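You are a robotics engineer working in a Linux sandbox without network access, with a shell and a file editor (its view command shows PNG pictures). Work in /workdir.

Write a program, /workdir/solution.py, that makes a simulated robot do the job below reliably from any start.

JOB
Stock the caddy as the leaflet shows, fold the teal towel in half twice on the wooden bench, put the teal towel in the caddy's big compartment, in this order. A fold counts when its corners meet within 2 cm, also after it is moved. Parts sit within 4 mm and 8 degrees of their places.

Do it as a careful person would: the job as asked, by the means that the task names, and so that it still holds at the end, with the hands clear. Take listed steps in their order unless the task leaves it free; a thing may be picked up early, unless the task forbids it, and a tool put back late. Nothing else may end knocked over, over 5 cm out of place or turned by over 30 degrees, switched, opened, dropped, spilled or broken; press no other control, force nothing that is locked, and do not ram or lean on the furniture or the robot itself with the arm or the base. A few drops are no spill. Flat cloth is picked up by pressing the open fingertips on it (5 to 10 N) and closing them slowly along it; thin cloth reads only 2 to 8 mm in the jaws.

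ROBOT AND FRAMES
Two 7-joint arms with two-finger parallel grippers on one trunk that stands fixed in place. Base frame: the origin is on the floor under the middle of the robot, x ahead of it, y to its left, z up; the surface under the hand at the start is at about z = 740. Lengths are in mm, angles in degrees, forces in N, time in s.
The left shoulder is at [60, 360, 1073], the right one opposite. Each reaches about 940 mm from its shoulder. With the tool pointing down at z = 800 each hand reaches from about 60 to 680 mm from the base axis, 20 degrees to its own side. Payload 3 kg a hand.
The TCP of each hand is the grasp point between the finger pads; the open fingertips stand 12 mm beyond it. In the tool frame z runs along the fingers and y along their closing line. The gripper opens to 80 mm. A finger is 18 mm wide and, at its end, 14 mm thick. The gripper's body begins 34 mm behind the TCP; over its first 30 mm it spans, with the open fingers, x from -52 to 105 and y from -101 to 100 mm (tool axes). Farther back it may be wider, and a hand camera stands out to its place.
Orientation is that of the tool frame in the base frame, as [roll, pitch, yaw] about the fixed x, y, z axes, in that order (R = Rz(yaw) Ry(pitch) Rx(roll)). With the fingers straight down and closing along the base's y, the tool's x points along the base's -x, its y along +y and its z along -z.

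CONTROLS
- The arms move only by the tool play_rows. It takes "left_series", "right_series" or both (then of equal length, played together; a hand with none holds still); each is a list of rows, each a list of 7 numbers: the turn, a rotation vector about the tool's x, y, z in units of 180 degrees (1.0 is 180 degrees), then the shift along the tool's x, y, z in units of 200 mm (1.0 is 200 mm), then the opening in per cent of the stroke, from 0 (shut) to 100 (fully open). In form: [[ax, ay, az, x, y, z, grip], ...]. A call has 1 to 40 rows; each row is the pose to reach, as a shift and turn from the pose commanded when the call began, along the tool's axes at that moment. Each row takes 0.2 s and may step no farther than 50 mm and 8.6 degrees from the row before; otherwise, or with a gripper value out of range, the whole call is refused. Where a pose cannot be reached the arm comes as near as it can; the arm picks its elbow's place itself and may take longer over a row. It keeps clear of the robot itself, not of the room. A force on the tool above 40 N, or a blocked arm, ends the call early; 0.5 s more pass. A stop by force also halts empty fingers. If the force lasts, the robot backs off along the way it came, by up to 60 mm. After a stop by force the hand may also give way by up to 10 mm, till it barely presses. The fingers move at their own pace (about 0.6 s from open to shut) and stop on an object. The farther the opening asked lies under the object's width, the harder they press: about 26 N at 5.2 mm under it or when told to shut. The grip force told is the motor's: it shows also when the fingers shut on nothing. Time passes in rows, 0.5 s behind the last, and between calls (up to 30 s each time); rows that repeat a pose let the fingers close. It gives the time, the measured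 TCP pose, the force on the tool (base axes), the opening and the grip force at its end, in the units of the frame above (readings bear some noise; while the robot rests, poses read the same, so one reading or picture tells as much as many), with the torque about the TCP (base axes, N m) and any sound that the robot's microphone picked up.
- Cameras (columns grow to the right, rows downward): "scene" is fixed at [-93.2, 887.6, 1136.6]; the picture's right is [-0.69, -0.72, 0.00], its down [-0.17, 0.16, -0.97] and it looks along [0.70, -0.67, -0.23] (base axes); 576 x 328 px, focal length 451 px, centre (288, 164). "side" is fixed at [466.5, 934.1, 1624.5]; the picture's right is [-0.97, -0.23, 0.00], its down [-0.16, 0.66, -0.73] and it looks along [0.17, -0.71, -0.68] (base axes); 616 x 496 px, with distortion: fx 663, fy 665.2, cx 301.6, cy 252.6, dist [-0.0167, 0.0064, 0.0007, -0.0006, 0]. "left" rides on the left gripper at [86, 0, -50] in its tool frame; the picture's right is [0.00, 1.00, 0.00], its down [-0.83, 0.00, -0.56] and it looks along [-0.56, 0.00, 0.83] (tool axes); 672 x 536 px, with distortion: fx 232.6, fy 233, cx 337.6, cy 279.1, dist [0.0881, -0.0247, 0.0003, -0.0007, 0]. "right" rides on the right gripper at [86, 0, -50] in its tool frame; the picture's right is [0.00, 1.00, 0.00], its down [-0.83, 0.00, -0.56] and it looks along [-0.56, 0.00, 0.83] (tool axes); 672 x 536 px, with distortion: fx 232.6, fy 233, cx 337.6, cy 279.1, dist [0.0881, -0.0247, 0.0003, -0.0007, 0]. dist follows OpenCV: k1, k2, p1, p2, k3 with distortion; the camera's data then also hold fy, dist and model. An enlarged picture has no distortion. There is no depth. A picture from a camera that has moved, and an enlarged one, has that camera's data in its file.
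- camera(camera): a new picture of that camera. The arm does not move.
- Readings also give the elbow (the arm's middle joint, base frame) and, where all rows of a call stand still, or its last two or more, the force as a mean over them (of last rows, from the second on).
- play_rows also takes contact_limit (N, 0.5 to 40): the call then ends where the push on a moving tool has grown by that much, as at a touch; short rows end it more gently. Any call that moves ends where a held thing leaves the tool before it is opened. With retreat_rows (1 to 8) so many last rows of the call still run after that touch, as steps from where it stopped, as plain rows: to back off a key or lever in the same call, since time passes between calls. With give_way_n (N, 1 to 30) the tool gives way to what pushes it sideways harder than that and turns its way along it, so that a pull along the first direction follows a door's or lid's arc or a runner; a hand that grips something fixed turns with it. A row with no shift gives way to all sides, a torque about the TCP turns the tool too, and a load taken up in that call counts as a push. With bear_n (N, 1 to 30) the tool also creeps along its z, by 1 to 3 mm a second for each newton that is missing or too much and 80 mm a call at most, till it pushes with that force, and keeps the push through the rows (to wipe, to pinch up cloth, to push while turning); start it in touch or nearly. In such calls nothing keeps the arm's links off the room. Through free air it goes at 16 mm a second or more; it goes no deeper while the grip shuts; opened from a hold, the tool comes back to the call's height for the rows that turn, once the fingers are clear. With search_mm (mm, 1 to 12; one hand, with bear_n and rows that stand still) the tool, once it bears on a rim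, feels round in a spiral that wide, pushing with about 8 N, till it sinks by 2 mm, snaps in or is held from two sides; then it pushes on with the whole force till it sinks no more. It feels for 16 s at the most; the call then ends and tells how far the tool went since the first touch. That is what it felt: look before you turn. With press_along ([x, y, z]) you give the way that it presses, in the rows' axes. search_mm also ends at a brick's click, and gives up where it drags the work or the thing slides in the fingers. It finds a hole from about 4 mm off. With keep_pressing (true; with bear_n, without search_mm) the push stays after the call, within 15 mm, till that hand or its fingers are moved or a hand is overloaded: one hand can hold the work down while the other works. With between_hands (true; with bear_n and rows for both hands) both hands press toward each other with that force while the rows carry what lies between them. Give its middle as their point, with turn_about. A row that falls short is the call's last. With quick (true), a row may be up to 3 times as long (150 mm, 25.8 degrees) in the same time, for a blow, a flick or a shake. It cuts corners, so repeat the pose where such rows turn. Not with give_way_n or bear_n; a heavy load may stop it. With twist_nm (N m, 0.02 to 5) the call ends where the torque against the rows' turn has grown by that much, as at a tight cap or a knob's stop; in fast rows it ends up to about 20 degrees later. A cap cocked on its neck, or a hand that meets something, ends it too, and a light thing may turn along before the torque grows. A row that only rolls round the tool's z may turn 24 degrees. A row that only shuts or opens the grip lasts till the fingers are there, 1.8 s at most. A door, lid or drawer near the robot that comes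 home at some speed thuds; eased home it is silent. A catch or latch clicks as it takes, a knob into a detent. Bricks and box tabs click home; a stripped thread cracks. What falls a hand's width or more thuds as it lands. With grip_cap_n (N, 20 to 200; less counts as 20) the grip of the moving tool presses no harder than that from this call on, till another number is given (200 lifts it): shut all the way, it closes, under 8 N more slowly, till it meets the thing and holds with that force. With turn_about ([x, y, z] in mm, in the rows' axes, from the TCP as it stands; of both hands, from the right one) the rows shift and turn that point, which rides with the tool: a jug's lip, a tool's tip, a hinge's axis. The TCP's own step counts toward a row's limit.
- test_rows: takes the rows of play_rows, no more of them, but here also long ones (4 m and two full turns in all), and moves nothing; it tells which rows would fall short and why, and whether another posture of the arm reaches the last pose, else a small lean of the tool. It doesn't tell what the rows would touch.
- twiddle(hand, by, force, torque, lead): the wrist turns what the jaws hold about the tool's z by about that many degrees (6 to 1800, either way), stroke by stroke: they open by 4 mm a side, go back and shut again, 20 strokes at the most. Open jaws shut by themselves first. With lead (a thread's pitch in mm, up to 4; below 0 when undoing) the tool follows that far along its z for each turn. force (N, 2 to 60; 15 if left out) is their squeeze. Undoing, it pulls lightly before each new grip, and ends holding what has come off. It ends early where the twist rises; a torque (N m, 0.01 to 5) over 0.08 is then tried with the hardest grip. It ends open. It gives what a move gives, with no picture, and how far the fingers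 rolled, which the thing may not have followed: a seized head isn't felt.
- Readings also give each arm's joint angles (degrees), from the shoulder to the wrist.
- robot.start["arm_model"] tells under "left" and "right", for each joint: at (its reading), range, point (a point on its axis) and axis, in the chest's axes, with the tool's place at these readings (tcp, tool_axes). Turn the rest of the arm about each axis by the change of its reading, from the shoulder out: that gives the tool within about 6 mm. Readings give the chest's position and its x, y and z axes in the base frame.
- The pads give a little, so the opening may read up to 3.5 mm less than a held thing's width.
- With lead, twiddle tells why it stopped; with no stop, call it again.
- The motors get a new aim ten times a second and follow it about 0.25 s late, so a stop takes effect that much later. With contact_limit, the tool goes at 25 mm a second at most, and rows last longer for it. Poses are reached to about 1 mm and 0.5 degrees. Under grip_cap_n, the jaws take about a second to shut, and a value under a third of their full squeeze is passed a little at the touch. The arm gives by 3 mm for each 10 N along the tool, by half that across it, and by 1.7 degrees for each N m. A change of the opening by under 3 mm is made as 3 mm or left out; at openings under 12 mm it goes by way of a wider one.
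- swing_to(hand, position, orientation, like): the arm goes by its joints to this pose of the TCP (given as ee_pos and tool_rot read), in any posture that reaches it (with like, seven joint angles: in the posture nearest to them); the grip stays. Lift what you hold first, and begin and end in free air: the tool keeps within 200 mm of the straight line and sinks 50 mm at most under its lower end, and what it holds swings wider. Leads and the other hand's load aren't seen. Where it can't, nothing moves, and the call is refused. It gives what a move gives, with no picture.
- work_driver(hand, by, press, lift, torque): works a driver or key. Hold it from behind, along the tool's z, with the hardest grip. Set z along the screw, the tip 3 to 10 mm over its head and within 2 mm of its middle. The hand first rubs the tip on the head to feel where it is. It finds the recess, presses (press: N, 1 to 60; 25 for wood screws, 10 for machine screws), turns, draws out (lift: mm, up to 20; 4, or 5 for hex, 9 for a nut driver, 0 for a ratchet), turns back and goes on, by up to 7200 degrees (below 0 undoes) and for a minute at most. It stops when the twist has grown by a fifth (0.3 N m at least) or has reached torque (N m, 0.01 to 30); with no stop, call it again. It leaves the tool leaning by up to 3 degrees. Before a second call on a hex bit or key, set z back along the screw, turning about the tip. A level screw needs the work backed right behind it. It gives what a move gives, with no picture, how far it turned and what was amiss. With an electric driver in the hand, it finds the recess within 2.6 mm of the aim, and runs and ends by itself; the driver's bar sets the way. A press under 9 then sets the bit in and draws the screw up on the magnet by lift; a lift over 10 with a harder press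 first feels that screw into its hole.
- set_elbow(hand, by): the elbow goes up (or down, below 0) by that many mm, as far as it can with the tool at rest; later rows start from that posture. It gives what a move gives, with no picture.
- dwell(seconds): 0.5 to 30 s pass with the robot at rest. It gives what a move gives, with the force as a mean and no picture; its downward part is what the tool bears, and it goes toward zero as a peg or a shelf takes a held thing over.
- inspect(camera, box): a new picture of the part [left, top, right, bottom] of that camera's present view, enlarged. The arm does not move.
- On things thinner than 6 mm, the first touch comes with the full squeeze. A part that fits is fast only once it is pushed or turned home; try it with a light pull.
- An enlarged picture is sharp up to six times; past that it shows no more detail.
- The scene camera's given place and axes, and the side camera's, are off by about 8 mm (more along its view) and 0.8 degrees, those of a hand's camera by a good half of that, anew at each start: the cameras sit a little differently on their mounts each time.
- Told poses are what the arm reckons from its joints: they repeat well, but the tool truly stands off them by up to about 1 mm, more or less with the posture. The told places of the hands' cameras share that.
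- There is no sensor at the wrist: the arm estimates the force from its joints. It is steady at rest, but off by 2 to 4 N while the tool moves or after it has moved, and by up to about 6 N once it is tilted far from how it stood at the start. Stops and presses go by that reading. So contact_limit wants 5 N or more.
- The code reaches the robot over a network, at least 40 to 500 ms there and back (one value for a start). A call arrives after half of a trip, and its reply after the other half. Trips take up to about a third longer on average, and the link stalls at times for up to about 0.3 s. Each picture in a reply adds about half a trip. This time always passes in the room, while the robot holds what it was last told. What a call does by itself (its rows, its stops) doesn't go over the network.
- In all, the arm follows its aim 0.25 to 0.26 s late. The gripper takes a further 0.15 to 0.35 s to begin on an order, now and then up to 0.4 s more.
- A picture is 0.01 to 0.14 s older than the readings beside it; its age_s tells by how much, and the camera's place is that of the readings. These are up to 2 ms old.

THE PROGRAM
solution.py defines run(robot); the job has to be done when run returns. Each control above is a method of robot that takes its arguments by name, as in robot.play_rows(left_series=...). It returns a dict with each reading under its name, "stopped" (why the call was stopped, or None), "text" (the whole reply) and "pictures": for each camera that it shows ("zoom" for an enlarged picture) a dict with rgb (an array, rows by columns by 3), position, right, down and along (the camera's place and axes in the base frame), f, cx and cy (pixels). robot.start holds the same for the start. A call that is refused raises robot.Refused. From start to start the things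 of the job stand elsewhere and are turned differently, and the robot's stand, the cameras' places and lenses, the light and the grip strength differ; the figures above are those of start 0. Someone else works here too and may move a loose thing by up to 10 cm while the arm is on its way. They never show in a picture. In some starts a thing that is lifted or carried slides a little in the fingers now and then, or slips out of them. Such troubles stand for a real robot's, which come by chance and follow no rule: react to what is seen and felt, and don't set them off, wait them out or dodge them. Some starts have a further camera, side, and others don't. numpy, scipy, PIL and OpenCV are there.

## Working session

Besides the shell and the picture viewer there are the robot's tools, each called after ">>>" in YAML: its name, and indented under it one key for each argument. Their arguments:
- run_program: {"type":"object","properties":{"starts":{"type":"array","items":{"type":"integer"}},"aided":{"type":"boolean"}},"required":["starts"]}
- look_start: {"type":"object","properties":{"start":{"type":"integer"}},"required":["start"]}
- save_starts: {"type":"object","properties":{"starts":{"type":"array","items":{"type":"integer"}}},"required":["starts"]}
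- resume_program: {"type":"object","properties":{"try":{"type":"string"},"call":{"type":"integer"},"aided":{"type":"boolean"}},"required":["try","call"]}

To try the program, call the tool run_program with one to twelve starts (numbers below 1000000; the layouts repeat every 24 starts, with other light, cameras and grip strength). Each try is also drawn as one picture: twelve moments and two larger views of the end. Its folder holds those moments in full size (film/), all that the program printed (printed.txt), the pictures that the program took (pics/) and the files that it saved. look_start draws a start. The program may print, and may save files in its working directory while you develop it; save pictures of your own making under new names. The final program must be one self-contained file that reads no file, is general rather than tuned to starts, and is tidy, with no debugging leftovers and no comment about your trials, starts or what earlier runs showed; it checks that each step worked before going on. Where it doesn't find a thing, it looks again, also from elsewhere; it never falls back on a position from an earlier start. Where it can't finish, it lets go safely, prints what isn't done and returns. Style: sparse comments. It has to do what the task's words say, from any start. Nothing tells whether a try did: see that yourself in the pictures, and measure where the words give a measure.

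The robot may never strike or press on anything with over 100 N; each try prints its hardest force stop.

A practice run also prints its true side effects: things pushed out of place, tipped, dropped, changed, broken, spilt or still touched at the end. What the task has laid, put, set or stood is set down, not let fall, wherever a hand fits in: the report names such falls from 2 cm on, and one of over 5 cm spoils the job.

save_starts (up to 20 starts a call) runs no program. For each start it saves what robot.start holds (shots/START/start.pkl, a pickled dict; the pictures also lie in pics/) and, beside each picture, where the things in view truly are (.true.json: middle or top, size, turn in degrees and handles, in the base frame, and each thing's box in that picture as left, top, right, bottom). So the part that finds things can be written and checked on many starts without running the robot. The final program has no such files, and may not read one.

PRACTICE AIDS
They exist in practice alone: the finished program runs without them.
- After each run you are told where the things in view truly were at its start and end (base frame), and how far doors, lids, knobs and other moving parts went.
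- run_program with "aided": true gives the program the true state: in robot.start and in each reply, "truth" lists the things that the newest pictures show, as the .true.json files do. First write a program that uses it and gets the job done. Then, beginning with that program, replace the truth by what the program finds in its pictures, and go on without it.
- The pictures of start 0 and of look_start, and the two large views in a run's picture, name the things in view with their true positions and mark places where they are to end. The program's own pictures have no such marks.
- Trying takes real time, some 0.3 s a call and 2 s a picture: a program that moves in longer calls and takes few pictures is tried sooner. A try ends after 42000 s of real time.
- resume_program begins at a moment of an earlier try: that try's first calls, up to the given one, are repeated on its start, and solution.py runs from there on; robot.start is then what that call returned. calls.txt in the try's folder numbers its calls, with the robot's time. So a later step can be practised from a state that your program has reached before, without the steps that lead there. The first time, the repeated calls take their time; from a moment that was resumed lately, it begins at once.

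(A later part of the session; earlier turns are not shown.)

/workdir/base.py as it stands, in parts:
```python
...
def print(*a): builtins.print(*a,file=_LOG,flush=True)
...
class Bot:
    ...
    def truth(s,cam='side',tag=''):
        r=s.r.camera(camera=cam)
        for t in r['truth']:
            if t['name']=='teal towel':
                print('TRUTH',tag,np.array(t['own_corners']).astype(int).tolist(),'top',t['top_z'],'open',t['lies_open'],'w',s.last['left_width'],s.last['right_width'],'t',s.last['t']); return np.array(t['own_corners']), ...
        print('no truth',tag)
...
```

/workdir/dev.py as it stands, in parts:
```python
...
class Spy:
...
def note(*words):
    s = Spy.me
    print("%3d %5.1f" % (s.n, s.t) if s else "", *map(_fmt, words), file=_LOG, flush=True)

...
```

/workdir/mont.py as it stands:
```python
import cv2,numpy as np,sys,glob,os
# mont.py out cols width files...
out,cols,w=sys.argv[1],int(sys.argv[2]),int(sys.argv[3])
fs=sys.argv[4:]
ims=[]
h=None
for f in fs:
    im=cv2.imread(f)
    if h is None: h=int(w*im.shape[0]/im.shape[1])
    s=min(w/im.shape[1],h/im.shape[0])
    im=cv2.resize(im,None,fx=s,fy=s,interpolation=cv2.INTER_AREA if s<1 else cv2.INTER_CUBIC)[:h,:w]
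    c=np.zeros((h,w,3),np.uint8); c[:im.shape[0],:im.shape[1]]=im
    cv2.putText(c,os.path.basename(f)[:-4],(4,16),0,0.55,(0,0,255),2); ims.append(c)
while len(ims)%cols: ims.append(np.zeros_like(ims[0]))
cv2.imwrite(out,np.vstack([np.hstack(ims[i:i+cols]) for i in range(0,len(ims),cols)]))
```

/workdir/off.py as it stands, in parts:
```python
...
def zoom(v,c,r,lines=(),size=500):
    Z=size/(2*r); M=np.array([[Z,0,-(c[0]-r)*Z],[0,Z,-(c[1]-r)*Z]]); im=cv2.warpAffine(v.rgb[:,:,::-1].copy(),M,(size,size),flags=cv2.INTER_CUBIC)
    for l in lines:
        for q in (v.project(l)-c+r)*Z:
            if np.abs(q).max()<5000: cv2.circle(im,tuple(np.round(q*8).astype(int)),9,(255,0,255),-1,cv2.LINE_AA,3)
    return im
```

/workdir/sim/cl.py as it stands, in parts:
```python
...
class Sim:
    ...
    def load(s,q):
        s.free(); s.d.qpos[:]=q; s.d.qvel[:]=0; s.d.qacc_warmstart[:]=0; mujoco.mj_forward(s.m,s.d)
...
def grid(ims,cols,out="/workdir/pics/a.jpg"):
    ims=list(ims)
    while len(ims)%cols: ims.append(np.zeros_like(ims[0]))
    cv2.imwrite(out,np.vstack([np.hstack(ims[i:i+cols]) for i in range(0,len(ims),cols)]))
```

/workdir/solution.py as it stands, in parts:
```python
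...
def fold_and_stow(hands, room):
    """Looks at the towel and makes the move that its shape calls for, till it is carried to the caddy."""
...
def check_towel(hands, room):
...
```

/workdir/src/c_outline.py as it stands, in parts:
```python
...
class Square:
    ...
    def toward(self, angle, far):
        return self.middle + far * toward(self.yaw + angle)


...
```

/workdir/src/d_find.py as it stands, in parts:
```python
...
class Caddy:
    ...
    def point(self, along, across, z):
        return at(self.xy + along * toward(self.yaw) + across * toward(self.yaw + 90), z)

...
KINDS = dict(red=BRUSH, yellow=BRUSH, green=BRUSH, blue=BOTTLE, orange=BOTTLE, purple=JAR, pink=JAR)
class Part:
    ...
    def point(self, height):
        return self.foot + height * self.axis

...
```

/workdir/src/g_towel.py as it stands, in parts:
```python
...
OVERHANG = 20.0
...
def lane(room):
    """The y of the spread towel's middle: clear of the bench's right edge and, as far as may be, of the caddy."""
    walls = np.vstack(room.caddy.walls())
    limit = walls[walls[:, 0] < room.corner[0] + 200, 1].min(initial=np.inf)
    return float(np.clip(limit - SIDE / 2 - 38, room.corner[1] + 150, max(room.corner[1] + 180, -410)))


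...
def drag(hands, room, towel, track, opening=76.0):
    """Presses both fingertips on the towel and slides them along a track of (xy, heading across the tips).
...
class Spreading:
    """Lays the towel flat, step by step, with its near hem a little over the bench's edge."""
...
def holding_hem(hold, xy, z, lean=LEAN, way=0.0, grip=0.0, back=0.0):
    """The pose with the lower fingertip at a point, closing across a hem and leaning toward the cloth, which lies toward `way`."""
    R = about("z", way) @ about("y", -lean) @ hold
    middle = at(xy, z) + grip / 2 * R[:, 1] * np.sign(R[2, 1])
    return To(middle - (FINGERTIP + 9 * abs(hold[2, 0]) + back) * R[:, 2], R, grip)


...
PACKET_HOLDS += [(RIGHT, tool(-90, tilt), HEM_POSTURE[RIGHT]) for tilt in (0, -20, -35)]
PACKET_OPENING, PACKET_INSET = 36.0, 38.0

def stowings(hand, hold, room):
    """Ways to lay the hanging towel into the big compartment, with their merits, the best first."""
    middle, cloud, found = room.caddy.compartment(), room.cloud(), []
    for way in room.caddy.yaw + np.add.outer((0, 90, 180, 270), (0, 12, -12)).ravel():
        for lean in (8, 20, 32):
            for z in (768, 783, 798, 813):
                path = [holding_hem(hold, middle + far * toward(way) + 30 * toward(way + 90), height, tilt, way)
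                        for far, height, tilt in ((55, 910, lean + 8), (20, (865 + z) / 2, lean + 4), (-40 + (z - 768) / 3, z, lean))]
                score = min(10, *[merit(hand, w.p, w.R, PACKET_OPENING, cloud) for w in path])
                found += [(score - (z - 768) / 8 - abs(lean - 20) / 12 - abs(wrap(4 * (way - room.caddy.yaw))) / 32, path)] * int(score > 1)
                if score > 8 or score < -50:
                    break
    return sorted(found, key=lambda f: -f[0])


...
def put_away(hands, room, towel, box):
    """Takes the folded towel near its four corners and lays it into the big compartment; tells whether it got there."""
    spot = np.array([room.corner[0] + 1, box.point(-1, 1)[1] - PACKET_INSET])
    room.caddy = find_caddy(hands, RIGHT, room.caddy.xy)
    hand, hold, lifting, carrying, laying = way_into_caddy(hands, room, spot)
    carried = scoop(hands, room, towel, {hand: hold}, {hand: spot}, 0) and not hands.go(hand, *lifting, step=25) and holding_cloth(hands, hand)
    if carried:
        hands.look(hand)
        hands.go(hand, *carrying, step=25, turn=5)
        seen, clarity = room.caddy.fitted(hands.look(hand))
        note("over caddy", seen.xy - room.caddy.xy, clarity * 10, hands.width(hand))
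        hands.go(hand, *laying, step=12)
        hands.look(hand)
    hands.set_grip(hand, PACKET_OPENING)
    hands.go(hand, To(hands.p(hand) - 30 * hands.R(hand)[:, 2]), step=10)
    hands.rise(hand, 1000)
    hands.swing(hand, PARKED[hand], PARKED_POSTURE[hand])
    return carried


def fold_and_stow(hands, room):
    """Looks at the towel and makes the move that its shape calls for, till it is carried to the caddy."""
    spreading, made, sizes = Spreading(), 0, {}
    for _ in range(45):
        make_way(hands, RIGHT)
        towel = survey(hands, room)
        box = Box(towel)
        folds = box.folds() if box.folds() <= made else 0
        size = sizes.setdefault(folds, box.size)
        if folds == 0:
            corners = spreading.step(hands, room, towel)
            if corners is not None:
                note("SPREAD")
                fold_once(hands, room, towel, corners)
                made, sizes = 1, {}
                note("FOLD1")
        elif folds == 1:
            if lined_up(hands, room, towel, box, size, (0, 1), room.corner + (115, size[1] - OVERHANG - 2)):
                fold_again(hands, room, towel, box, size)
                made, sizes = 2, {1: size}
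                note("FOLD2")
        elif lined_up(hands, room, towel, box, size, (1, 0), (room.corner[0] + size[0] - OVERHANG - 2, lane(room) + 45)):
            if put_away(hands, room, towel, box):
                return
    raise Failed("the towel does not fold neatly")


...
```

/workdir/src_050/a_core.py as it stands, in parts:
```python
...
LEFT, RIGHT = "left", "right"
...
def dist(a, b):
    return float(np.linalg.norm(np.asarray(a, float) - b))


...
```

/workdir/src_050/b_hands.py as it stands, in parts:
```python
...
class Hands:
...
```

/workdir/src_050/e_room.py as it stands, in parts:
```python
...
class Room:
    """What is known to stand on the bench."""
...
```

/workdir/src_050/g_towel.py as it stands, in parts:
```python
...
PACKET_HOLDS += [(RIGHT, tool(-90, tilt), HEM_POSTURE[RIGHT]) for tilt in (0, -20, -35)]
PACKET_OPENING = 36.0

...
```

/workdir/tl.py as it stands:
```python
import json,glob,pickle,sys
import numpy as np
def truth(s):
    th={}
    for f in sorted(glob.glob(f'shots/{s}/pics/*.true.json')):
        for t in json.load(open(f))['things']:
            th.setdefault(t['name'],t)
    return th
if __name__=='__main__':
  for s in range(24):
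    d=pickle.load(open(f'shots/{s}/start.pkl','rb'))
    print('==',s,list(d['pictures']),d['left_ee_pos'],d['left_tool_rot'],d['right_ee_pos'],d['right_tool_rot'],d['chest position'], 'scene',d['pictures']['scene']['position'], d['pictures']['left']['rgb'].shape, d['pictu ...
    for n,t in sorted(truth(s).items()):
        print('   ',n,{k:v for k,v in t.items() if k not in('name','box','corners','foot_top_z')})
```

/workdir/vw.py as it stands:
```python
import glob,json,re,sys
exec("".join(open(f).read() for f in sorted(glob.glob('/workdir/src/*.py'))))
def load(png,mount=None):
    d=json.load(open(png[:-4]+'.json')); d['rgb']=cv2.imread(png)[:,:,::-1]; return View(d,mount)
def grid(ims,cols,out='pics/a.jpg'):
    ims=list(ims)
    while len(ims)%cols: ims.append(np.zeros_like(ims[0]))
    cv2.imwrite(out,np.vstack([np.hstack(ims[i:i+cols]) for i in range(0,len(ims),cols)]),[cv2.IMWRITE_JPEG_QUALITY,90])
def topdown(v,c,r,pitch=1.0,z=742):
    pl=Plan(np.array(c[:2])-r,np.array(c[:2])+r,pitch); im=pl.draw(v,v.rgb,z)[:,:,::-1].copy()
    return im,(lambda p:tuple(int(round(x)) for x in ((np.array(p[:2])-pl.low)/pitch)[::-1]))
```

View /workdir/pics/a.jpg

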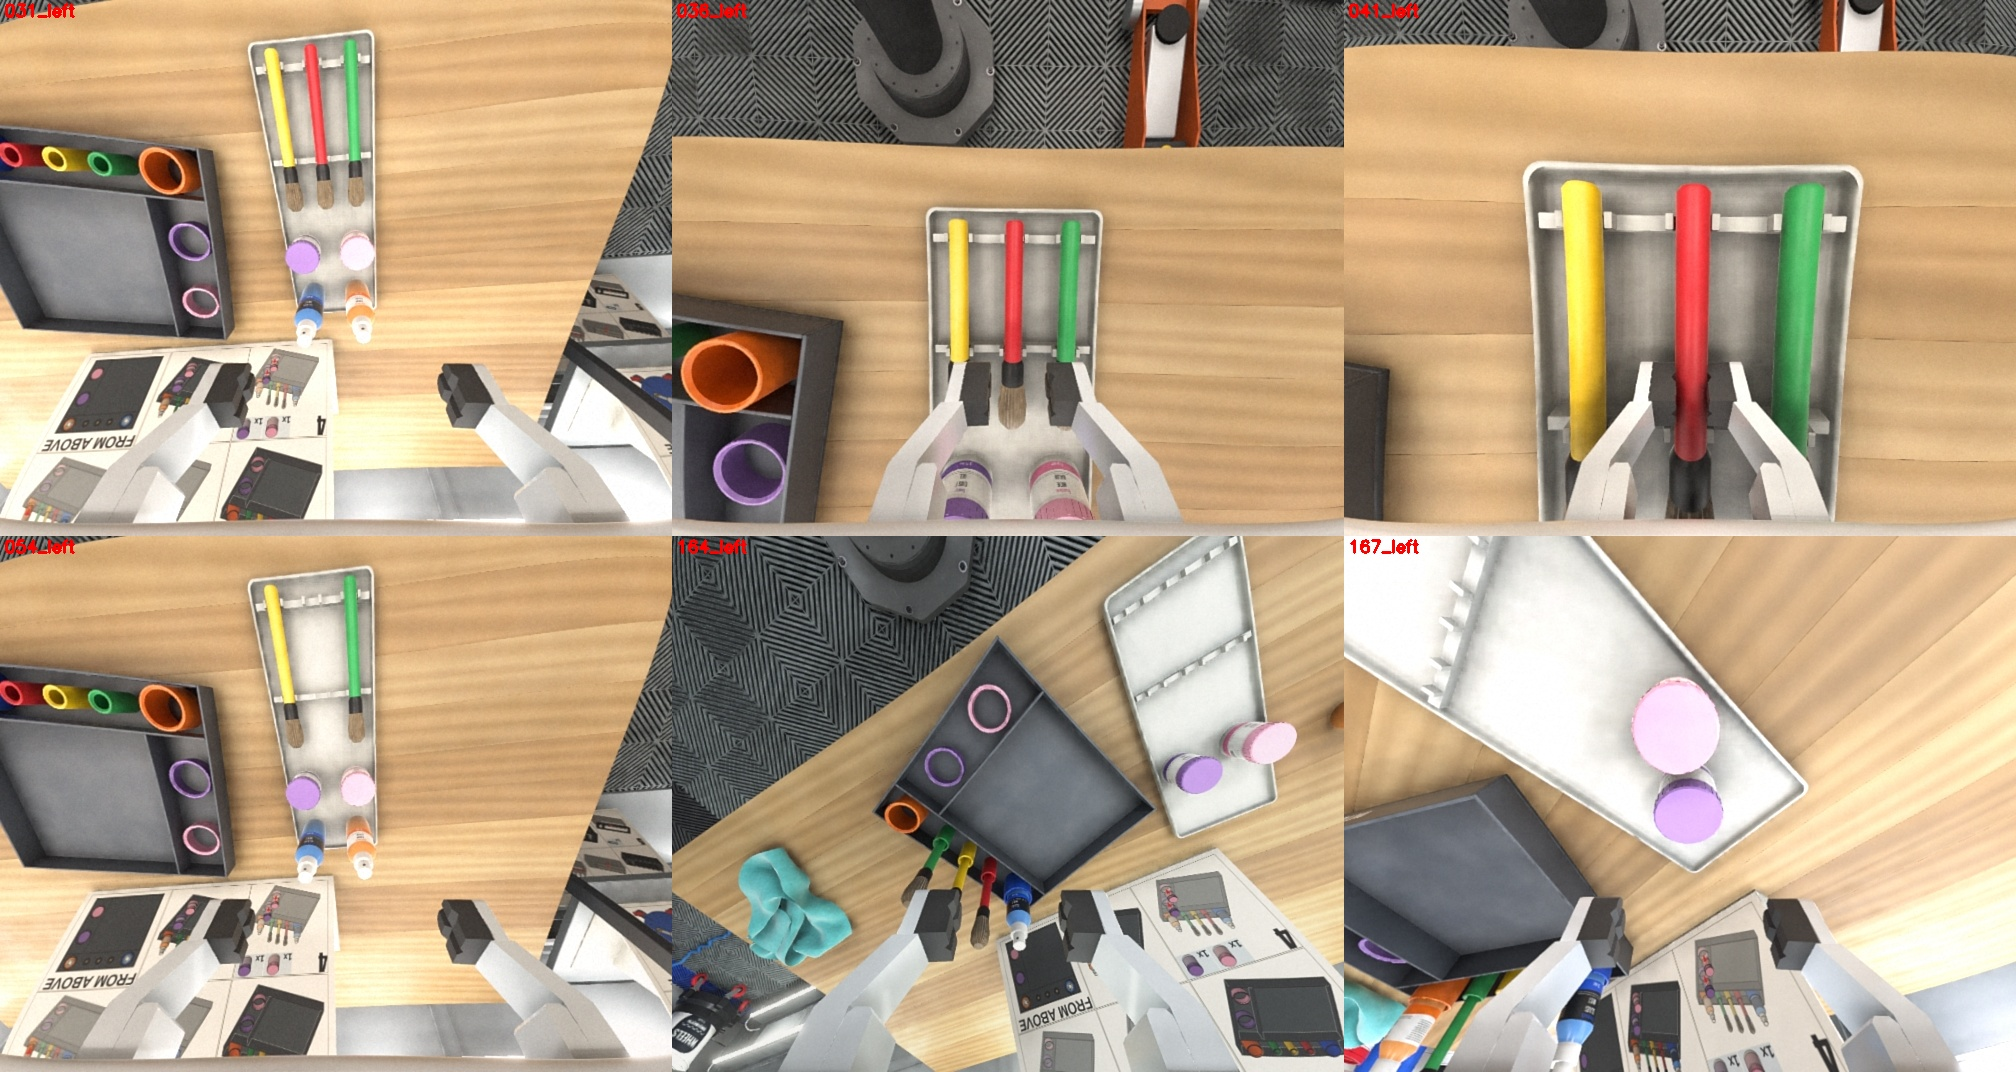

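```bash
cd /workdir && python3 mont.py pics/a.jpg 3 672 runs/051_start47/pics/045_left.png runs/051_start47/pics/050_left.png runs/051_start47/pics/066_left.png; sed -n 28,40p runs/051_start47/calls.txt | cut -c1-200; grep -h "follow" runs/04[4-6]_*/log.txt runs/051_*/log.txt | awk '{print $4,$6}' | sed 's/[][]//g' | awk -F'[, ]' '{d=sqrt($1*$1+$3*$3); if (d>2) print d, $4}' | sort -n | tail -30 | tr '\n' ';'
```

```text
28 53.2 s camera
29 54.4 s play_rows
30 57.6 s play_rows
31 59.2 s play_rows
32 59.3 s camera
33 60.3 s test_rows
34 66.3 s play_rows
35 66.4 s camera
36 68.9 s test_rows
37 69.4 s play_rows
38 73.4 s play_rows
39 73.5 s camera
40 76.6 s play_rows
12.209 -8.1;12.2483 -8.1;12.4844 -6.3;12.6178 -8.8;12.6823 -5.6;12.9418 -7.4;13.6312 -10.0;13.7644 9.4;15.4625 9.9;17.1012 12.2;17.6819 12.5;17.8474 5.3;17.936 6.3;18.5205 -4.6;18.5809 -2.5;19.8567 10.6;20.3298 12.1;20.8403 12.2;20.9201 -6.6;21.3321 9.1;22.1732 14.9;22.3486 14.6;22.3681 14.7;22.5078 14.6;23.0517 14.8;23.0671 12.6;23.5357 12.8;23.6685 14.3;24.1124 16.3;24.6903 16.2;
```

View /workdir/pics/a.jpg

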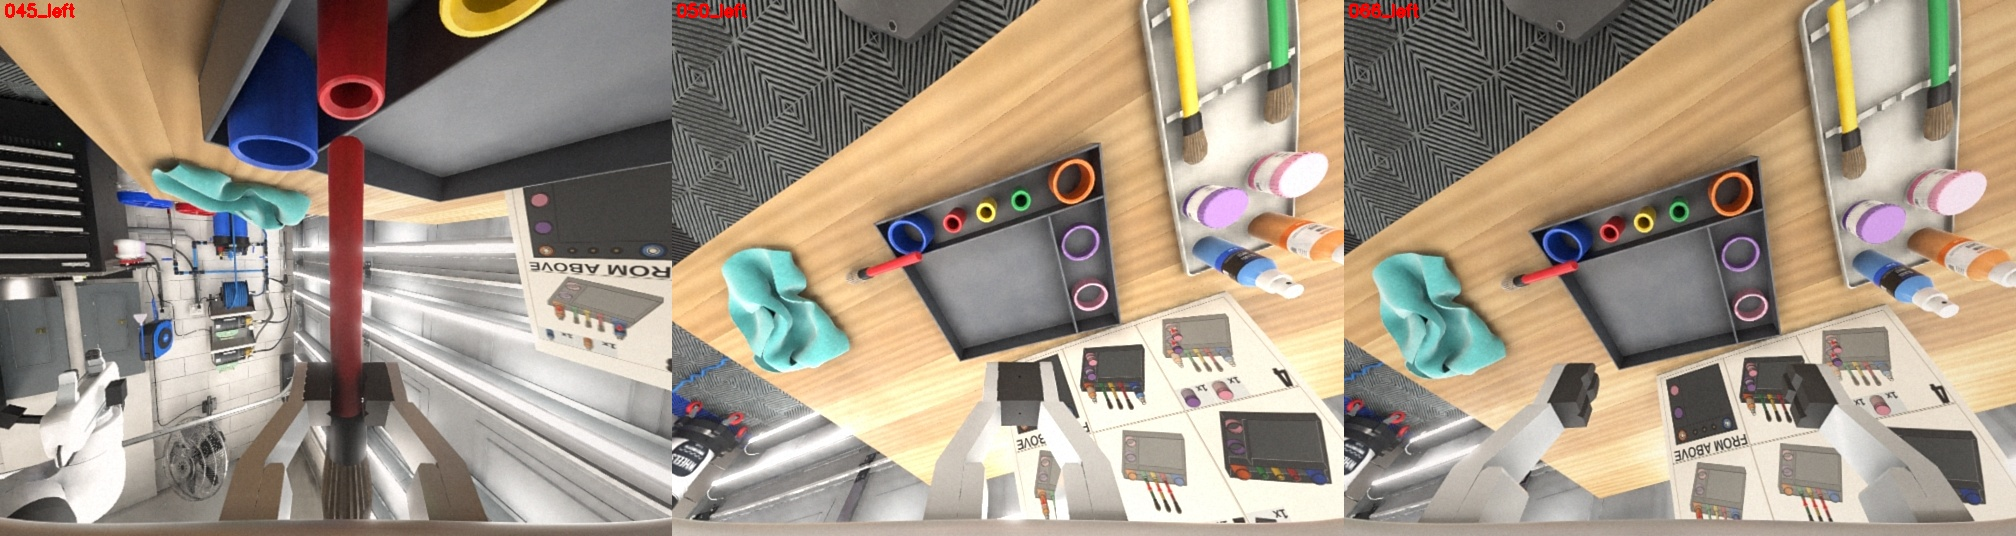

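```bash
cd /workdir && for s in 24 42 35 37; do echo == $s; grep -A12 " stow " runs/051_start$s/log.txt | grep -v "as before" | cut -c1-190 | tail -10; ls runs/051_start$s/pics | grep png | tail -4 | tr '\n' ' '; done
```

```text
== 24
252 526.8   TRUTH left [[-15,294,731],[-19,292,738],[-16,298,738],[-13,294,736]] top 759.0 open 0.26
254 534.3 held [7] [2.1,1.2,8.2]
256 537.0   TRUTH left [[12,290,936],[23,290,950],[24,296,946],[16,290,939]] top 950.0 open 0.11
258 545.6   TRUTH left [[228,646,922],[239,642,939],[238,650,934],[231,646,926]] top 939.0 open 0.12
258 545.6 over caddy [1.2,0.2] 18.8 4.9
260 550.6   TRUTH left [[142,680,781],[153,674,796],[151,682,791],[145,678,784]] top 796.0 open 0.19
264 559.4 swing left [-30,-26,-1,148,-0,58,-30] None
266 563.3   TRUTH left [[121,684,745],[124,684,750],[123,686,748],[125,682,747]] top 783.0 open 0.21
266 563.3 in compartment [-82.7,-76.8] [50.4,85.8] [158,132] 20.3
266 563.3 GAPS [2,4,4,4,5,6]
298_left.png 300_left.png 303_left.png 309_left.png == 42
356 529.9   TRUTH left [[-22,298,745],[-19,304,745],[-13,304,741],[-16,298,740]] top 765.0 open 0.27
358 536.4 held [4.6] [4.9,0.2,13.2]
360 538.8   TRUTH left [[21,295,945],[22,301,941],[22,302,933],[21,298,934]] top 945.0 open 0.1
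362 546.3   TRUTH left [[284,621,936],[282,627,932],[282,628,924],[283,623,925]] top 936.0 open 0.1
362 546.3 over caddy [4.9,5.3] 11.2 4.3
364 549.7   TRUTH left [[212,592,842],[210,598,837],[209,599,829],[210,594,831]] top 842.0 open 0.16
368 557.9 swing left [-30,-26,-1,148,-0,57,-30] None
370 562.1   TRUTH left [[162,569,748],[161,569,747],[161,561,747],[159,563,745]] top 798.0 open 0.2
370 562.1 in compartment [-45.3,-84.5] [83.7,81] [162,125] 18.9
371 563.1 GAPS [1,3,7,7,8,8]
402_left.png 404_left.png 407_left.png 413_left.png == 35
250 458.9   TRUTH right [[-20,292,743],[-19,296,741],[-17,299,739],[-16,294,737]] top 761.0 open 0.26
252 465.4 held [5.7] [3.5,-3.4,8.1]
254 467.9   TRUTH right [[25,289,949],[24,294,947],[18,298,941],[15,293,938]] top 949.0 open 0.11
256 476.0   TRUTH right [[196,564,940],[191,562,936],[185,559,928],[188,555,925]] top 940.0 open 0.11
256 476.0 over caddy [0.2,0.5] 19.7 4.4
258 480.3   TRUTH right [[164,481,798],[157,476,794],[152,467,785],[156,463,782]] top 798.0 open 0.19
262 488.2 swing right [7,-31,-35,147,-20,60,-14] None
264 492.5   TRUTH left [[142,462,750],[141,460,748],[144,440,747],[147,440,745]] top 786.0 open 0.23
264 492.5 in compartment [-89,-67] [72.9,88.9] [146,153] 22.3
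264 492.5 GAPS [3,4,20,21,22,23]
294_right.png 296_right.png 298_right.png 305_left.png == 37
277 472.7   TRUTH left [[-22,290,744],[-19,300,743],[-18,298,740],[-17,298,738]] top 768.0 open 0.27
279 478.4 held [4.8] [2,0.4,10.4]
281 481.0   TRUTH left [[19,286,948],[19,296,944],[18,293,944],[9,292,939]] top 948.0 open 0.11
283 488.9   TRUTH left [[178,683,936],[177,692,931],[176,689,932],[169,686,924]] top 936.0 open 0.11
283 488.9 over caddy [0.1,-0.2] 17.5 4.5
285 493.1   TRUTH left [[90,665,796],[88,674,792],[87,671,792],[77,665,784]] top 798.0 open 0.18
289 500.2 swing left [-30,-26,-1,148,-0,57,-30] None
291 504.1   TRUTH left [[66,666,751],[66,676,749],[56,661,747],[51,659,745]] top 802.0 open 0.2
291 504.1 in compartment [-89.5,-85.6] [47,82.5] [164,131] 18.8
292 505.0 GAPS [6,10,12,18,18,23]
322_left.png 324_left.png 326_left.png 333_left.png 
```

```bash
cd /workdir && cat > t_v.py <<'E'
exec(open('off.py').read())
ims=[]
for s,fs in ((24,('303_left','309_left')),(42,('407_left','413_left')),(35,('298_right','305_left')),(37,('326_left','333_left'))):
    v=load(f'runs/051_start{s}/pics/{fs[0]}.png'); ims.append(cv2.resize(v.rgb[100:536,118:554,::-1].copy(),(450,450)))
for s,fs in ((24,('303_left','309_left')),(42,('407_left','413_left')),(35,('298_right','305_left')),(37,('326_left','333_left'))):
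    v=load(f'runs/051_start{s}/pics/{fs[1]}.png'); ims.append(zoom(v,np.array([337,279]),110,size=450))
grid(ims,4)
E
python3 t_v.py
```

```text
(no output)
```

View /workdir/pics/a.jpg

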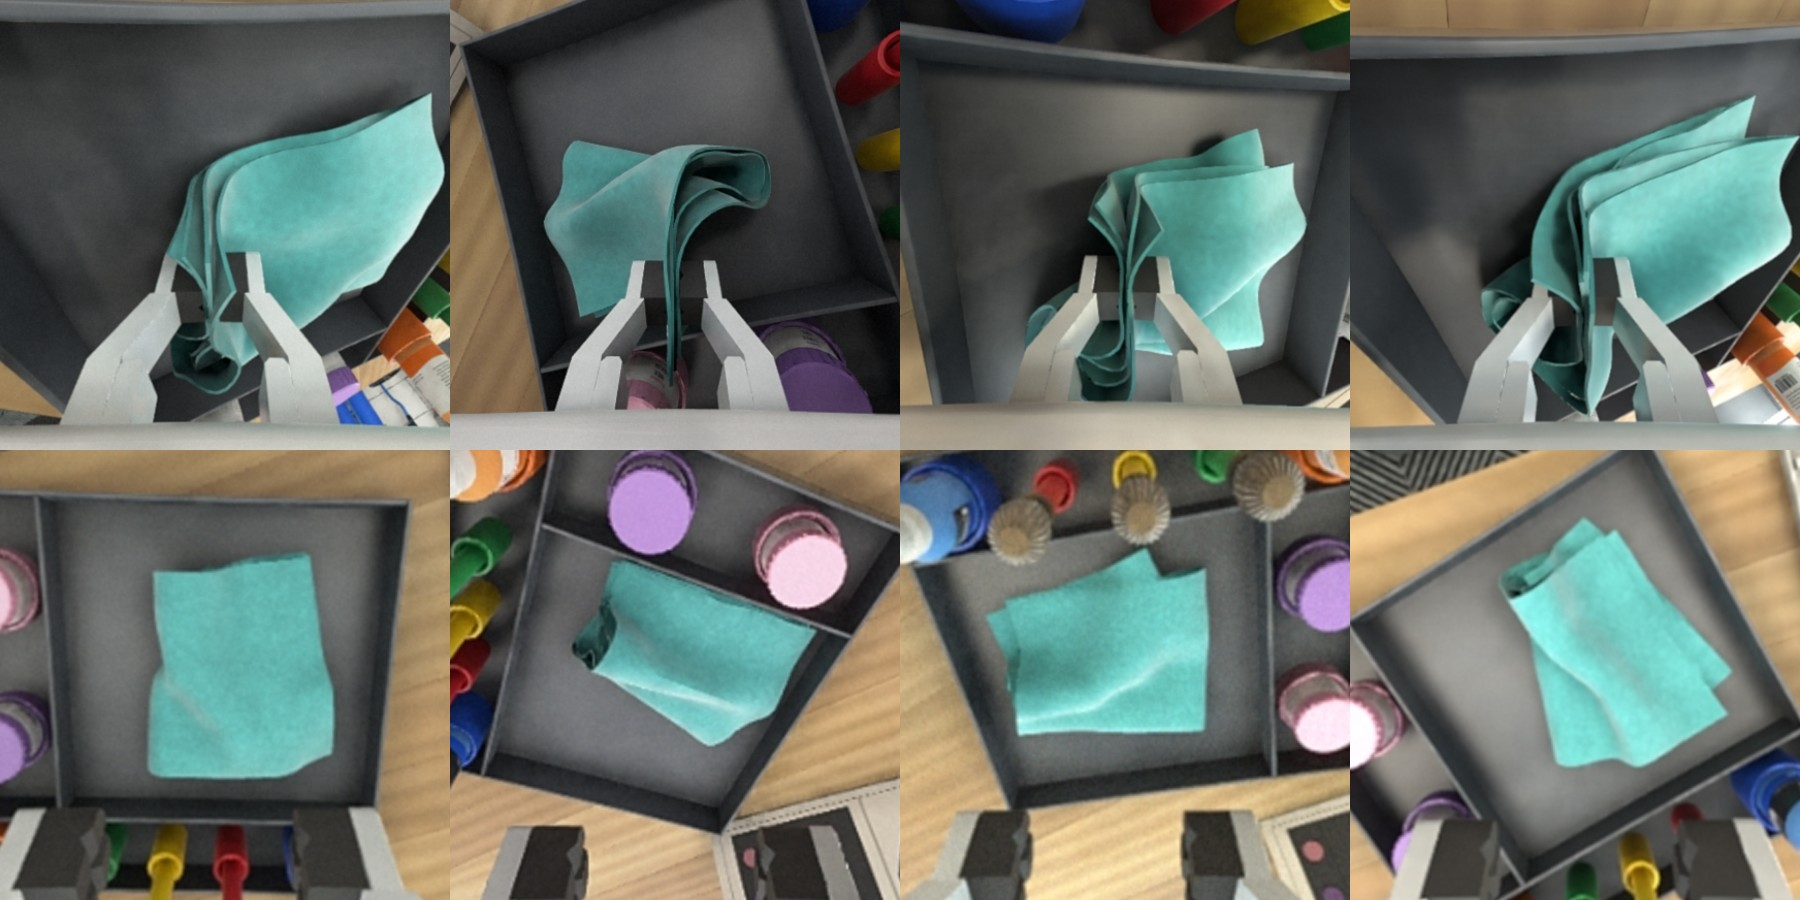

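```bash
cd /workdir && cat tb.sh q18.py tprobe.py mounts.py 2>/dev/null | cut -c1-220 | head -50; for s in 24 42 35 37; do echo == $s; grep -A3 "FOLD2" runs/051_start$s/log.txt | cut -c1-150; done
```

```text
#!/bin/bash
# towel probe build: src + dev + mounts + tprobe + probe
(cat src/*.py dev.py; python3 mounts.py; cat tprobe.py $1) > solution.py; python3 -m py_compile solution.py
def run(robot):
    h, room = setup(robot)
    try:
        make_way(h, RIGHT)
        corners = spread(h, room); note("SPREAD")
        fold_once(h, room, corners); note("FOLD1")
        fold_again(h, room); note("FOLD2")
        hand = put_away(h, room); note("AWAY")
        h.travel(hand, viewpoint(hand, room.caddy.point(-35, -28, 750), 280, 0, -20)); h.look(hand); gaps(h)
    except (Failed, Mishap, robot.Refused) as e:
        note("FAILED", e); print("FAILED", e)
def setup(robot):
    robot = Spy(robot); h = Hands(robot)
    if "grey caddy" not in robot.truth or "wooden bench" not in robot.truth: robot.camera(camera="scene")
    t = robot.truth["grey caddy"]; b = robot.truth["wooden bench"]["top"]
    room = Room(np.array([b[0] - 410., b[1] - 620.]), Caddy(t["centre"], t["yaw"])); room.stocked = list(KINDS)
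    k = min(MOUNTS, key=lambda k: abs(k - round(t["yaw"]) * 1000 - t["centre"][0]))
    if abs(k - round(t["yaw"]) * 1000 - t["centre"][0]) < 60:
        h.mount = {RIGHT: np.array(MOUNTS[k][1], float), LEFT: np.array(MOUNTS[k][2], float)}
    else: note("NO MOUNTS")
    Spy.origin = np.r_[room.corner, 0]
    return h, room
def true_corners(h):
    return np.array(h.robot.truth["teal towel"]["own_corners"])
def gaps(h):
    cs = true_corners(h)
    note("GAPS", sorted(round(dist(cs[i], cs[j])) for i in range(4) for j in range(i)))
import glob,re
from tl import truth
M={}
for f in sorted(glob.glob('runs/*/log.txt')):
    s=int(f.split('start')[1].split('/')[0]); ms=[l.split() for l in open(f) if ' mount [' in l and float(l.split()[-1])<60]
    if s<24 and len(ms)>=2 and int(f[5:8])>=44:
        T=truth(s); M[round(T['grey caddy']['yaw'])*1000+round(T['grey caddy']['centre'][0])]=(s,eval(ms[0][3]),eval(ms[1][3]))
print('MOUNTS =',M)
== 24
234 495.2 FOLD2
236 497.6   TRUTH right [[43,268,741],[40,266,746],[43,272,745],[46,268,743]] top 760.0 open 0.26
236 497.6 box [113,197] -1.0 [152,151] 97.0 way [-58.9,29.4]
241 504.5   TRUTH right [[43,268,741],[40,266,745],[43,272,745],[46,268,743]] top 759.0 open 0.26
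== 42
285 488.2 FOLD2
287 490.3   TRUTH right [[39,268,747],[43,275,747],[48,274,742],[46,269,741]] top 765.0 open 0.27
287 490.3 box [115,200] 0.0 [152,151] 98.4 way [-61,30.4]
292 495.3   TRUTH right [[40,268,747],[43,275,747],[48,274,742],[46,269,741]] top 765.0 open 0.27
== 35
233 435.6 FOLD2
235 437.2   TRUTH right [[42,266,745],[42,271,743],[44,273,743],[45,269,741]] top 760.0 open 0.26
235 437.2 box [114,197] -0.5 [152,149] 97.3 way [-60.2,28.9]
240 442.8   TRUTH right [[42,266,745],[43,271,743],[45,273,743],[45,269,741]] top 761.0 open 0.26
== 37
259 446.0 FOLD2
261 448.1   TRUTH right [[40,265,747],[43,275,747],[43,273,742],[44,274,741]] top 768.0 open 0.27
261 448.1 box [114,201] -0.8 [152,150] 97.1 way [-60,25.5]
266 453.0   TRUTH right [[40,265,747],[43,275,747],[43,273,742],[44,274,741]] top 770.0 open 0.27
```

```bash
cd /workdir && cp -r src src_051 && cat t_st.py && python3 - <<'E'
import re
p='src/g_towel.py'; s=open(p).read()
s=s.replace('''PACKET_OPENING, PACKET_INSET = 36.0, 38.0''','''PACKET_OPENING = 36.0''')
s=s.replace('''                path = [holding_hem(hold, middle + far * toward(way) + 30 * toward(way + 90), height, tilt, way)
                        for far, height, tilt in ((55, 910, lean + 8), (20, (865 + z) / 2, lean + 4), (-40 + (z - 768) / 3, z, lean))]''','''                path = [holding_hem(hold, middle + far * toward(way), height, tilt, way) for far, height, tilt in
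                        ((78, 910, lean + 8), (74, 882, lean + 8), (20, (890 + z) / 2, lean + 4), (-48 + (z - 768) / 3, z, lean))]''')
s=s.replace('''    """Takes the folded towel near its four corners and lays it into the big compartment; tells whether it got there."""
    spot = np.array([room.corner[0] + 1, box.point(-1, 1)[1] - PACKET_INSET])''','''    """Takes the folded towel by its spine and lays it into the big compartment; tells whether it got there."""
    spot = np.array([room.corner[0] + 1, box.point(-1, 0)[1]])''')
s=s.replace('''    spreading, made, sizes = Spreading(), 0, {}
    for''','''    spreading, made, sizes, turned = Spreading(), 0, {}, False
    for''')
s=s.replace('''                made, sizes = 2, {1: size}
                note("FOLD2")
''','''                made, sizes, turned = 2, {1: size}, False
                note("FOLD2")
        elif not turned:
            end = np.array([room.corner[0] + size[1] / 2 - OVERHANG - 3, lane(room) + 70])
            turned = drag(hands, room, towel, [(box.middle, box.yaw), (box.middle, -90), (end, -90)]) is end
            sizes[2] = size[::-1] if turned else size
''')
s=s.replace("(room.corner[0] + size[0] - OVERHANG - 2, lane(room) + 45)","(room.corner[0] + size[0] - OVERHANG - 2, lane(room) + 70)")
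open(p,'w').write(s)
E
cat > mounts.py <<'E'
import glob,json
M={}
for f in sorted(glob.glob('runs/*/log.txt')):
    ms=[l.split() for l in open(f) if ' mount [' in l and float(l.split()[-1])<60]
    if len(ms)>=2 and int(f[5:8])>=44:
        try: M[round(json.load(open(f[:-7]+'pics/000_left.json'))['f'],1)]=(eval(ms[0][3]),eval(ms[1][3]))
        except FileNotFoundError: pass
print('MOUNTS =',M)
E
cat > tprobe.py <<'E'
def setup(robot):
    robot = Spy(robot); h = Hands(robot)
    robot.camera(camera="scene"); f = robot.camera(camera="left")["pictures"]["left"]["f"]
    t = robot.truth["grey caddy"]; b = robot.truth["wooden bench"]["top"]
    room = Room(np.array([b[0] - 410., b[1] - 620.]), Caddy(t["centre"], t["yaw"])); room.stocked = list(KINDS)
    k = min(MOUNTS, key=lambda k: abs(k - f)); note("f", f, k)
    h.mount = {RIGHT: np.array(MOUNTS[k][0], float), LEFT: np.array(MOUNTS[k][1], float)}
    Spy.origin = np.r_[room.corner, 0]
    return h, room
def gaps(h):
    cs = np.array(h.robot.truth["teal towel"]["own_corners"])
    note("GAPS", sorted(round(dist(cs[i], cs[j])) for i in range(4) for j in range(i)))
E
python3 mounts.py | grep -o "[0-9.]*: (" | tr '\n' ' '
```

```text
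exec(open('/workdir/off.py').read())
import time
for s in range(24):
    T=truth(s); b=T['wooden bench']['top']; c0=np.array([b[0]-410,b[1]-620]); room=Room(c0,Caddy(T['grey caddy']['centre'],T['grey caddy']['yaw'])); room.stocked=list(KINDS)
    spot=np.array([c0[0]+1,lane(room)+45+38]); o=''; t=time.time()
    for hand,hold,like in PACKET_HOLDS:
        tk=holding_hem(hold,spot,HEM_Z); w=stowings(hand,hold,room)
        o+=' %s%2d:%s'%(hand[0],max(posture(hand,tk.p,tk.R)[0],-9),'%.0f@%d'%(w[0][0],w[0][1][-1].p[2]-770) if w else '-')
    cl=[]
    for pull in (0,36):
        room.caddy=Caddy(np.array(T['grey caddy']['centre'][:2])-(pull,0),T['grey caddy']['yaw'])
        y=lane(room)+SIDE/2-22; cloud=room.cloud(); m=[]
        for x,z,lean,g in ((-5,707,42,80),(0,790,36,0),(50,1006,28,0),(168,880,42,0),(145,850,30,0),(105,815,34,0),(66,780,40,0),(50,758,42,34)):
            w=holding_hem(HEM_HOLD[LEFT],(c0[0]+x,y),z,lean,0,g)
            boxes=np.vstack([HAND_BOXES,finger_boxes(g)]); beyond=np.abs(((cloud-w.p)@w.R)[:,None]-boxes[:,:3])-boxes[:,3:]
            m.append((np.linalg.norm(np.maximum(beyond,0),axis=2)+np.minimum(beyond.max(2),0)).min())
        cl.append(int(min(m)))
    print(s,'lane %d'%(lane(room)-c0[1]),cl,o)
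232.6: ( 
```

```bash
cd /workdir && for s in 24 42 35 37 47 29; do python3 -c "
import json;d=json.load(open('runs/051_start$s/pics/000_scene.json'));e=json.load(open('runs/051_start$s/pics/000_left.json'));print(d['position'],d['f'],e['f'],e.get('dist'))"; done; sed -i 's/lane(room)+45+38/lane(room)+70/' t_st.py; time python3 t_st.py
```

```text
[48.9, -604.0, 1283.3] 450.6 232.6 [0.0881, -0.0247, 0.0003, -0.0007, 0]
[-94.8, 979.4, 1305.6] 450.6 232.6 [0.0881, -0.0247, 0.0003, -0.0007, 0]
[268.7, -851.0, 1225.1] 426.2 232.6 [0.0881, -0.0247, 0.0003, -0.0007, 0]
[264.4, -786.4, 1061.6] 450.6 232.6 [0.0881, -0.0247, 0.0003, -0.0007, 0]
[-28.2, 946.2, 1386.1] 450.6 232.6 [0.0881, -0.0247, 0.0003, -0.0007, 0]
[42.3, -1177.7, 1370.9] 450.6 232.6 [0.0881, -0.0247, 0.0003, -0.0007, 0]
0 lane 180 [83, 72]  l13:10@9 l13:10@11 l12:10@11 l 2:9@11 r 4:5@8 r-1:8@11 r12:8@26
1 lane 180 [87, 63]  l13:10@9 l13:10@11 l12:10@11 l11:7@11 r 2:- r 5:10@11 r12:8@26
2 lane 180 [94, 82]  l13:10@9 l12:10@11 l13:10@11 l 3:9@11 r 5:- r 1:- r12:-
3 lane 180 [45, 35]  l13:6@39 l12:-3@54 l13:6@27 l 7:4@56 r 0:-1@53 r 2:7@27 r12:4@41
4 lane 180 [34, 22]  l13:6@39 l12:-3@41 l13:10@11 l 7:7@26 r 0:10@9 r 2:8@12 r12:4@41
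5 lane 210 [47, 36]  l 3:10@9 l13:8@11 l13:6@41 l12:7@26 r-3:6@39 r 9:10@11 r12:9@11
6 lane 180 [81, 70]  l13:10@9 l13:10@11 l12:10@11 l 2:9@11 r 4:5@23 r-1:8@11 r12:9@11
7 lane 180 [80, 52]  l13:10@9 l12:8@11 l13:10@11 l 7:9@11 r 0:10@9 r 2:10@11 r12:9@11
8 lane 180 [63, 45]  l13:10@9 l12:10@11 l13:10@11 l 7:9@11 r 0:10@9 r 2:10@11 r12:9@11
9 lane 180 [96, 84]  l13:10@9 l12:10@11 l13:10@11 l 3:8@26 r 5:- r 1:- r12:6@11
10 lane 180 [106, 98]  l12:10@9 l13:10@11 l13:10@11 l12:9@11 r-2:10@9 r 7:10@11 r12:9@11
11 lane 180 [68, 56]  l12:-4@53 l13:-4@56 l13:10@11 l12:7@26 r-2:10@9 r 7:9@11 r12:4@41
12 lane 180 [64, 54]  l13:10@9 l13:10@11 l12:8@12 l 2:7@26 r 4:- r-1:-5@55 r12:1@41
13 lane 180 [58, 45]  l13:10@9 l13:10@11 l12:10@11 l 2:9@11 r 4:8@9 r-1:10@11 r12:9@11
14 lane 180 [62, 45]  l12:10@9 l13:10@11 l13:10@11 l12:9@11 r-2:10@9 r 7:10@11 r12:9@11
15 lane 190 [37, 34]  l 3:0@23 l13:-5@54 l13:-7@55 l12:- r-3:7@9 r 9:6@41 r12:5@11
16 lane 180 [42, 20]  l12:10@9 l13:9@11 l13:10@11 l12:9@11 r-2:10@9 r 7:10@11 r12:9@11
17 lane 210 [83, 68]  l 3:10@9 l13:10@11 l13:10@11 l12:8@26 r-3:10@9 r 9:10@11 r12:9@11
18 lane 185 [47, 28]  l-9:-2@23 l10:- l12:- l 7:- r-4:9@9 r12:6@41 r13:3@56
19 lane 180 [66, 53]  l13:10@9 l12:10@11 l13:8@12 l 7:7@26 r 0:-5@53 r 2:3@42 r12:9@11
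20 lane 180 [99, 80]  l13:10@9 l13:10@11 l12:10@11 l-1:9@11 r 9:- r-3:- r 7:8@26
21 lane 180 [47, 34]  l12:10@9 l13:8@11 l13:7@27 l12:7@26 r-2:6@39 r 7:10@11 r12:9@11
22 lane 180 [50, 36]  l13:10@9 l13:10@11 l12:10@11 l-1:9@11 r 9:4@8 r-3:10@11 r 7:9@11
23 lane 180 [68, 56]  l12:- l13:- l13:4@42 l12:6@41 r-2:10@9 r 7:7@27 r12:4@41
real	0m52.174s
user	0m52.267s
sys	0m0.048s
```

```bash
cd /workdir && sed -i "s#round(json.load(open(f\[:-7\]+'pics/000_left.json'))\['f'\],1)#round(sum(json.load(open(f[:-7]+'pics/000_scene.json'))['position']),1)#" mounts.py && python3 - <<'E'
s=open('tprobe.py').read()
s=s.replace('''robot.camera(camera="scene"); f = robot.camera(camera="left")["pictures"]["left"]["f"]''','''f = sum(robot.camera(camera="scene")["pictures"]["scene"]["position"])''')
open('tprobe.py','w').write(s)
E
cat > q20.py <<'E'
def run(robot):
    h, room = setup(robot)
    try:
        fold_and_stow(h, room); check_towel(h, room); gaps(h)
    except (Failed, robot.Refused) as e:
        note("FAILED", e); print("FAILED", e)
E
./tb.sh q20.py && sed -i 's/Spreading(), 0, {}/Spreading(), 2, {}/' solution.py && grep -c "Spreading(), 2" solution.py; python3 mounts.py | grep -o "[0-9.]*: (" | tr '\n' ' '
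```

```text
1
467.1: ( 364.4: ( 596.3: ( 2196.0: ( 2295.5: ( 2167.1: ( 814.5: ( 706.2: ( 732.8: ( 2307.0: ( 2652.6: ( 2078.1: ( 383.2: ( 2257.6: ( 728.2: ( 235.5: ( 642.8: ( 539.6: ( 722.1: ( 2190.2: ( 214.5: ( 2304.1: ( 
```

>>> resume_program:
  try: "051_start35"
  call: 233
  aided: true

```text
start 35: the program ran to its end; ended at 582 s after 109 calls; force stops 1, the hardest at 51 N; side effects: none; picture: runs/052_start35/film.png
truly, at the start (base frame, mm): grey caddy middle [736.0, -32.0, 762.0], turned 68.0 degrees; green brush middle [652.0, 325.0, 758.0], turned -90.0 degrees; red brush middle [652.0, 285.0, 758.0], turned -90.0 degrees; yellow brush middle [652.0, 245.0, 758.0], turned -90.0 degrees; orange bottle middle [880.0, 420.0, 801.0], turned 165.0 degrees; blue bottle middle [859.0, 260.0, 805.0], turned -90.0 degrees; purple jar middle [784.0, 249.0, 768.0], turned -90.0 degrees; pink jar middle [784.0, 321.0, 768.0], turned -90.0 degrees; teal towel middle [685.0, -424.0, 759.0], its own corners [[706.0, -407.0, 741.0], [684.0, -513.0, 741.0], [671.0, -486.0, 798.0], [614.0, -301.0, 741.0]], 28% lying open; wooden bench top [930.0, 50.0, 740.0], turned -90.0 degrees; caddy's big compartment top [749.0, -75.0, 744.0], turned 68.0 degrees; white drying tray middle [730.0, 285.0, 749.0], turned -90.0 degrees
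truly, at the end (base frame, mm): grey caddy middle [720.0, -120.0, 762.0], turned 91.0 degrees; green brush middle [612.0, -78.0, 821.0], turned -168.0 degrees; red brush middle [614.0, -167.0, 821.0], turned -109.0 degrees; yellow brush middle [613.0, -121.0, 821.0], turned -138.0 degrees; orange bottle middle [610.0, -15.0, 805.0], turned 34.0 degrees; blue bottle middle [615.0, -228.0, 805.0], turned 38.0 degrees; purple jar middle [698.0, -13.0, 768.0], turned -39.0 degrees; pink jar middle [794.0, -10.0, 768.0], turned -6.0 degrees; teal towel middle [751.0, -167.0, 748.0], its own corners [[673.0, -108.0, 750.0], [704.0, -78.0, 748.0], [710.0, -81.0, 745.0], [721.0, -106.0, 745.0]], 30% lying open; wooden bench top [930.0, 50.0, 740.0], turned -90.0 degrees; caddy's big compartment top [749.0, -154.0, 744.0], turned 91.0 degrees
```

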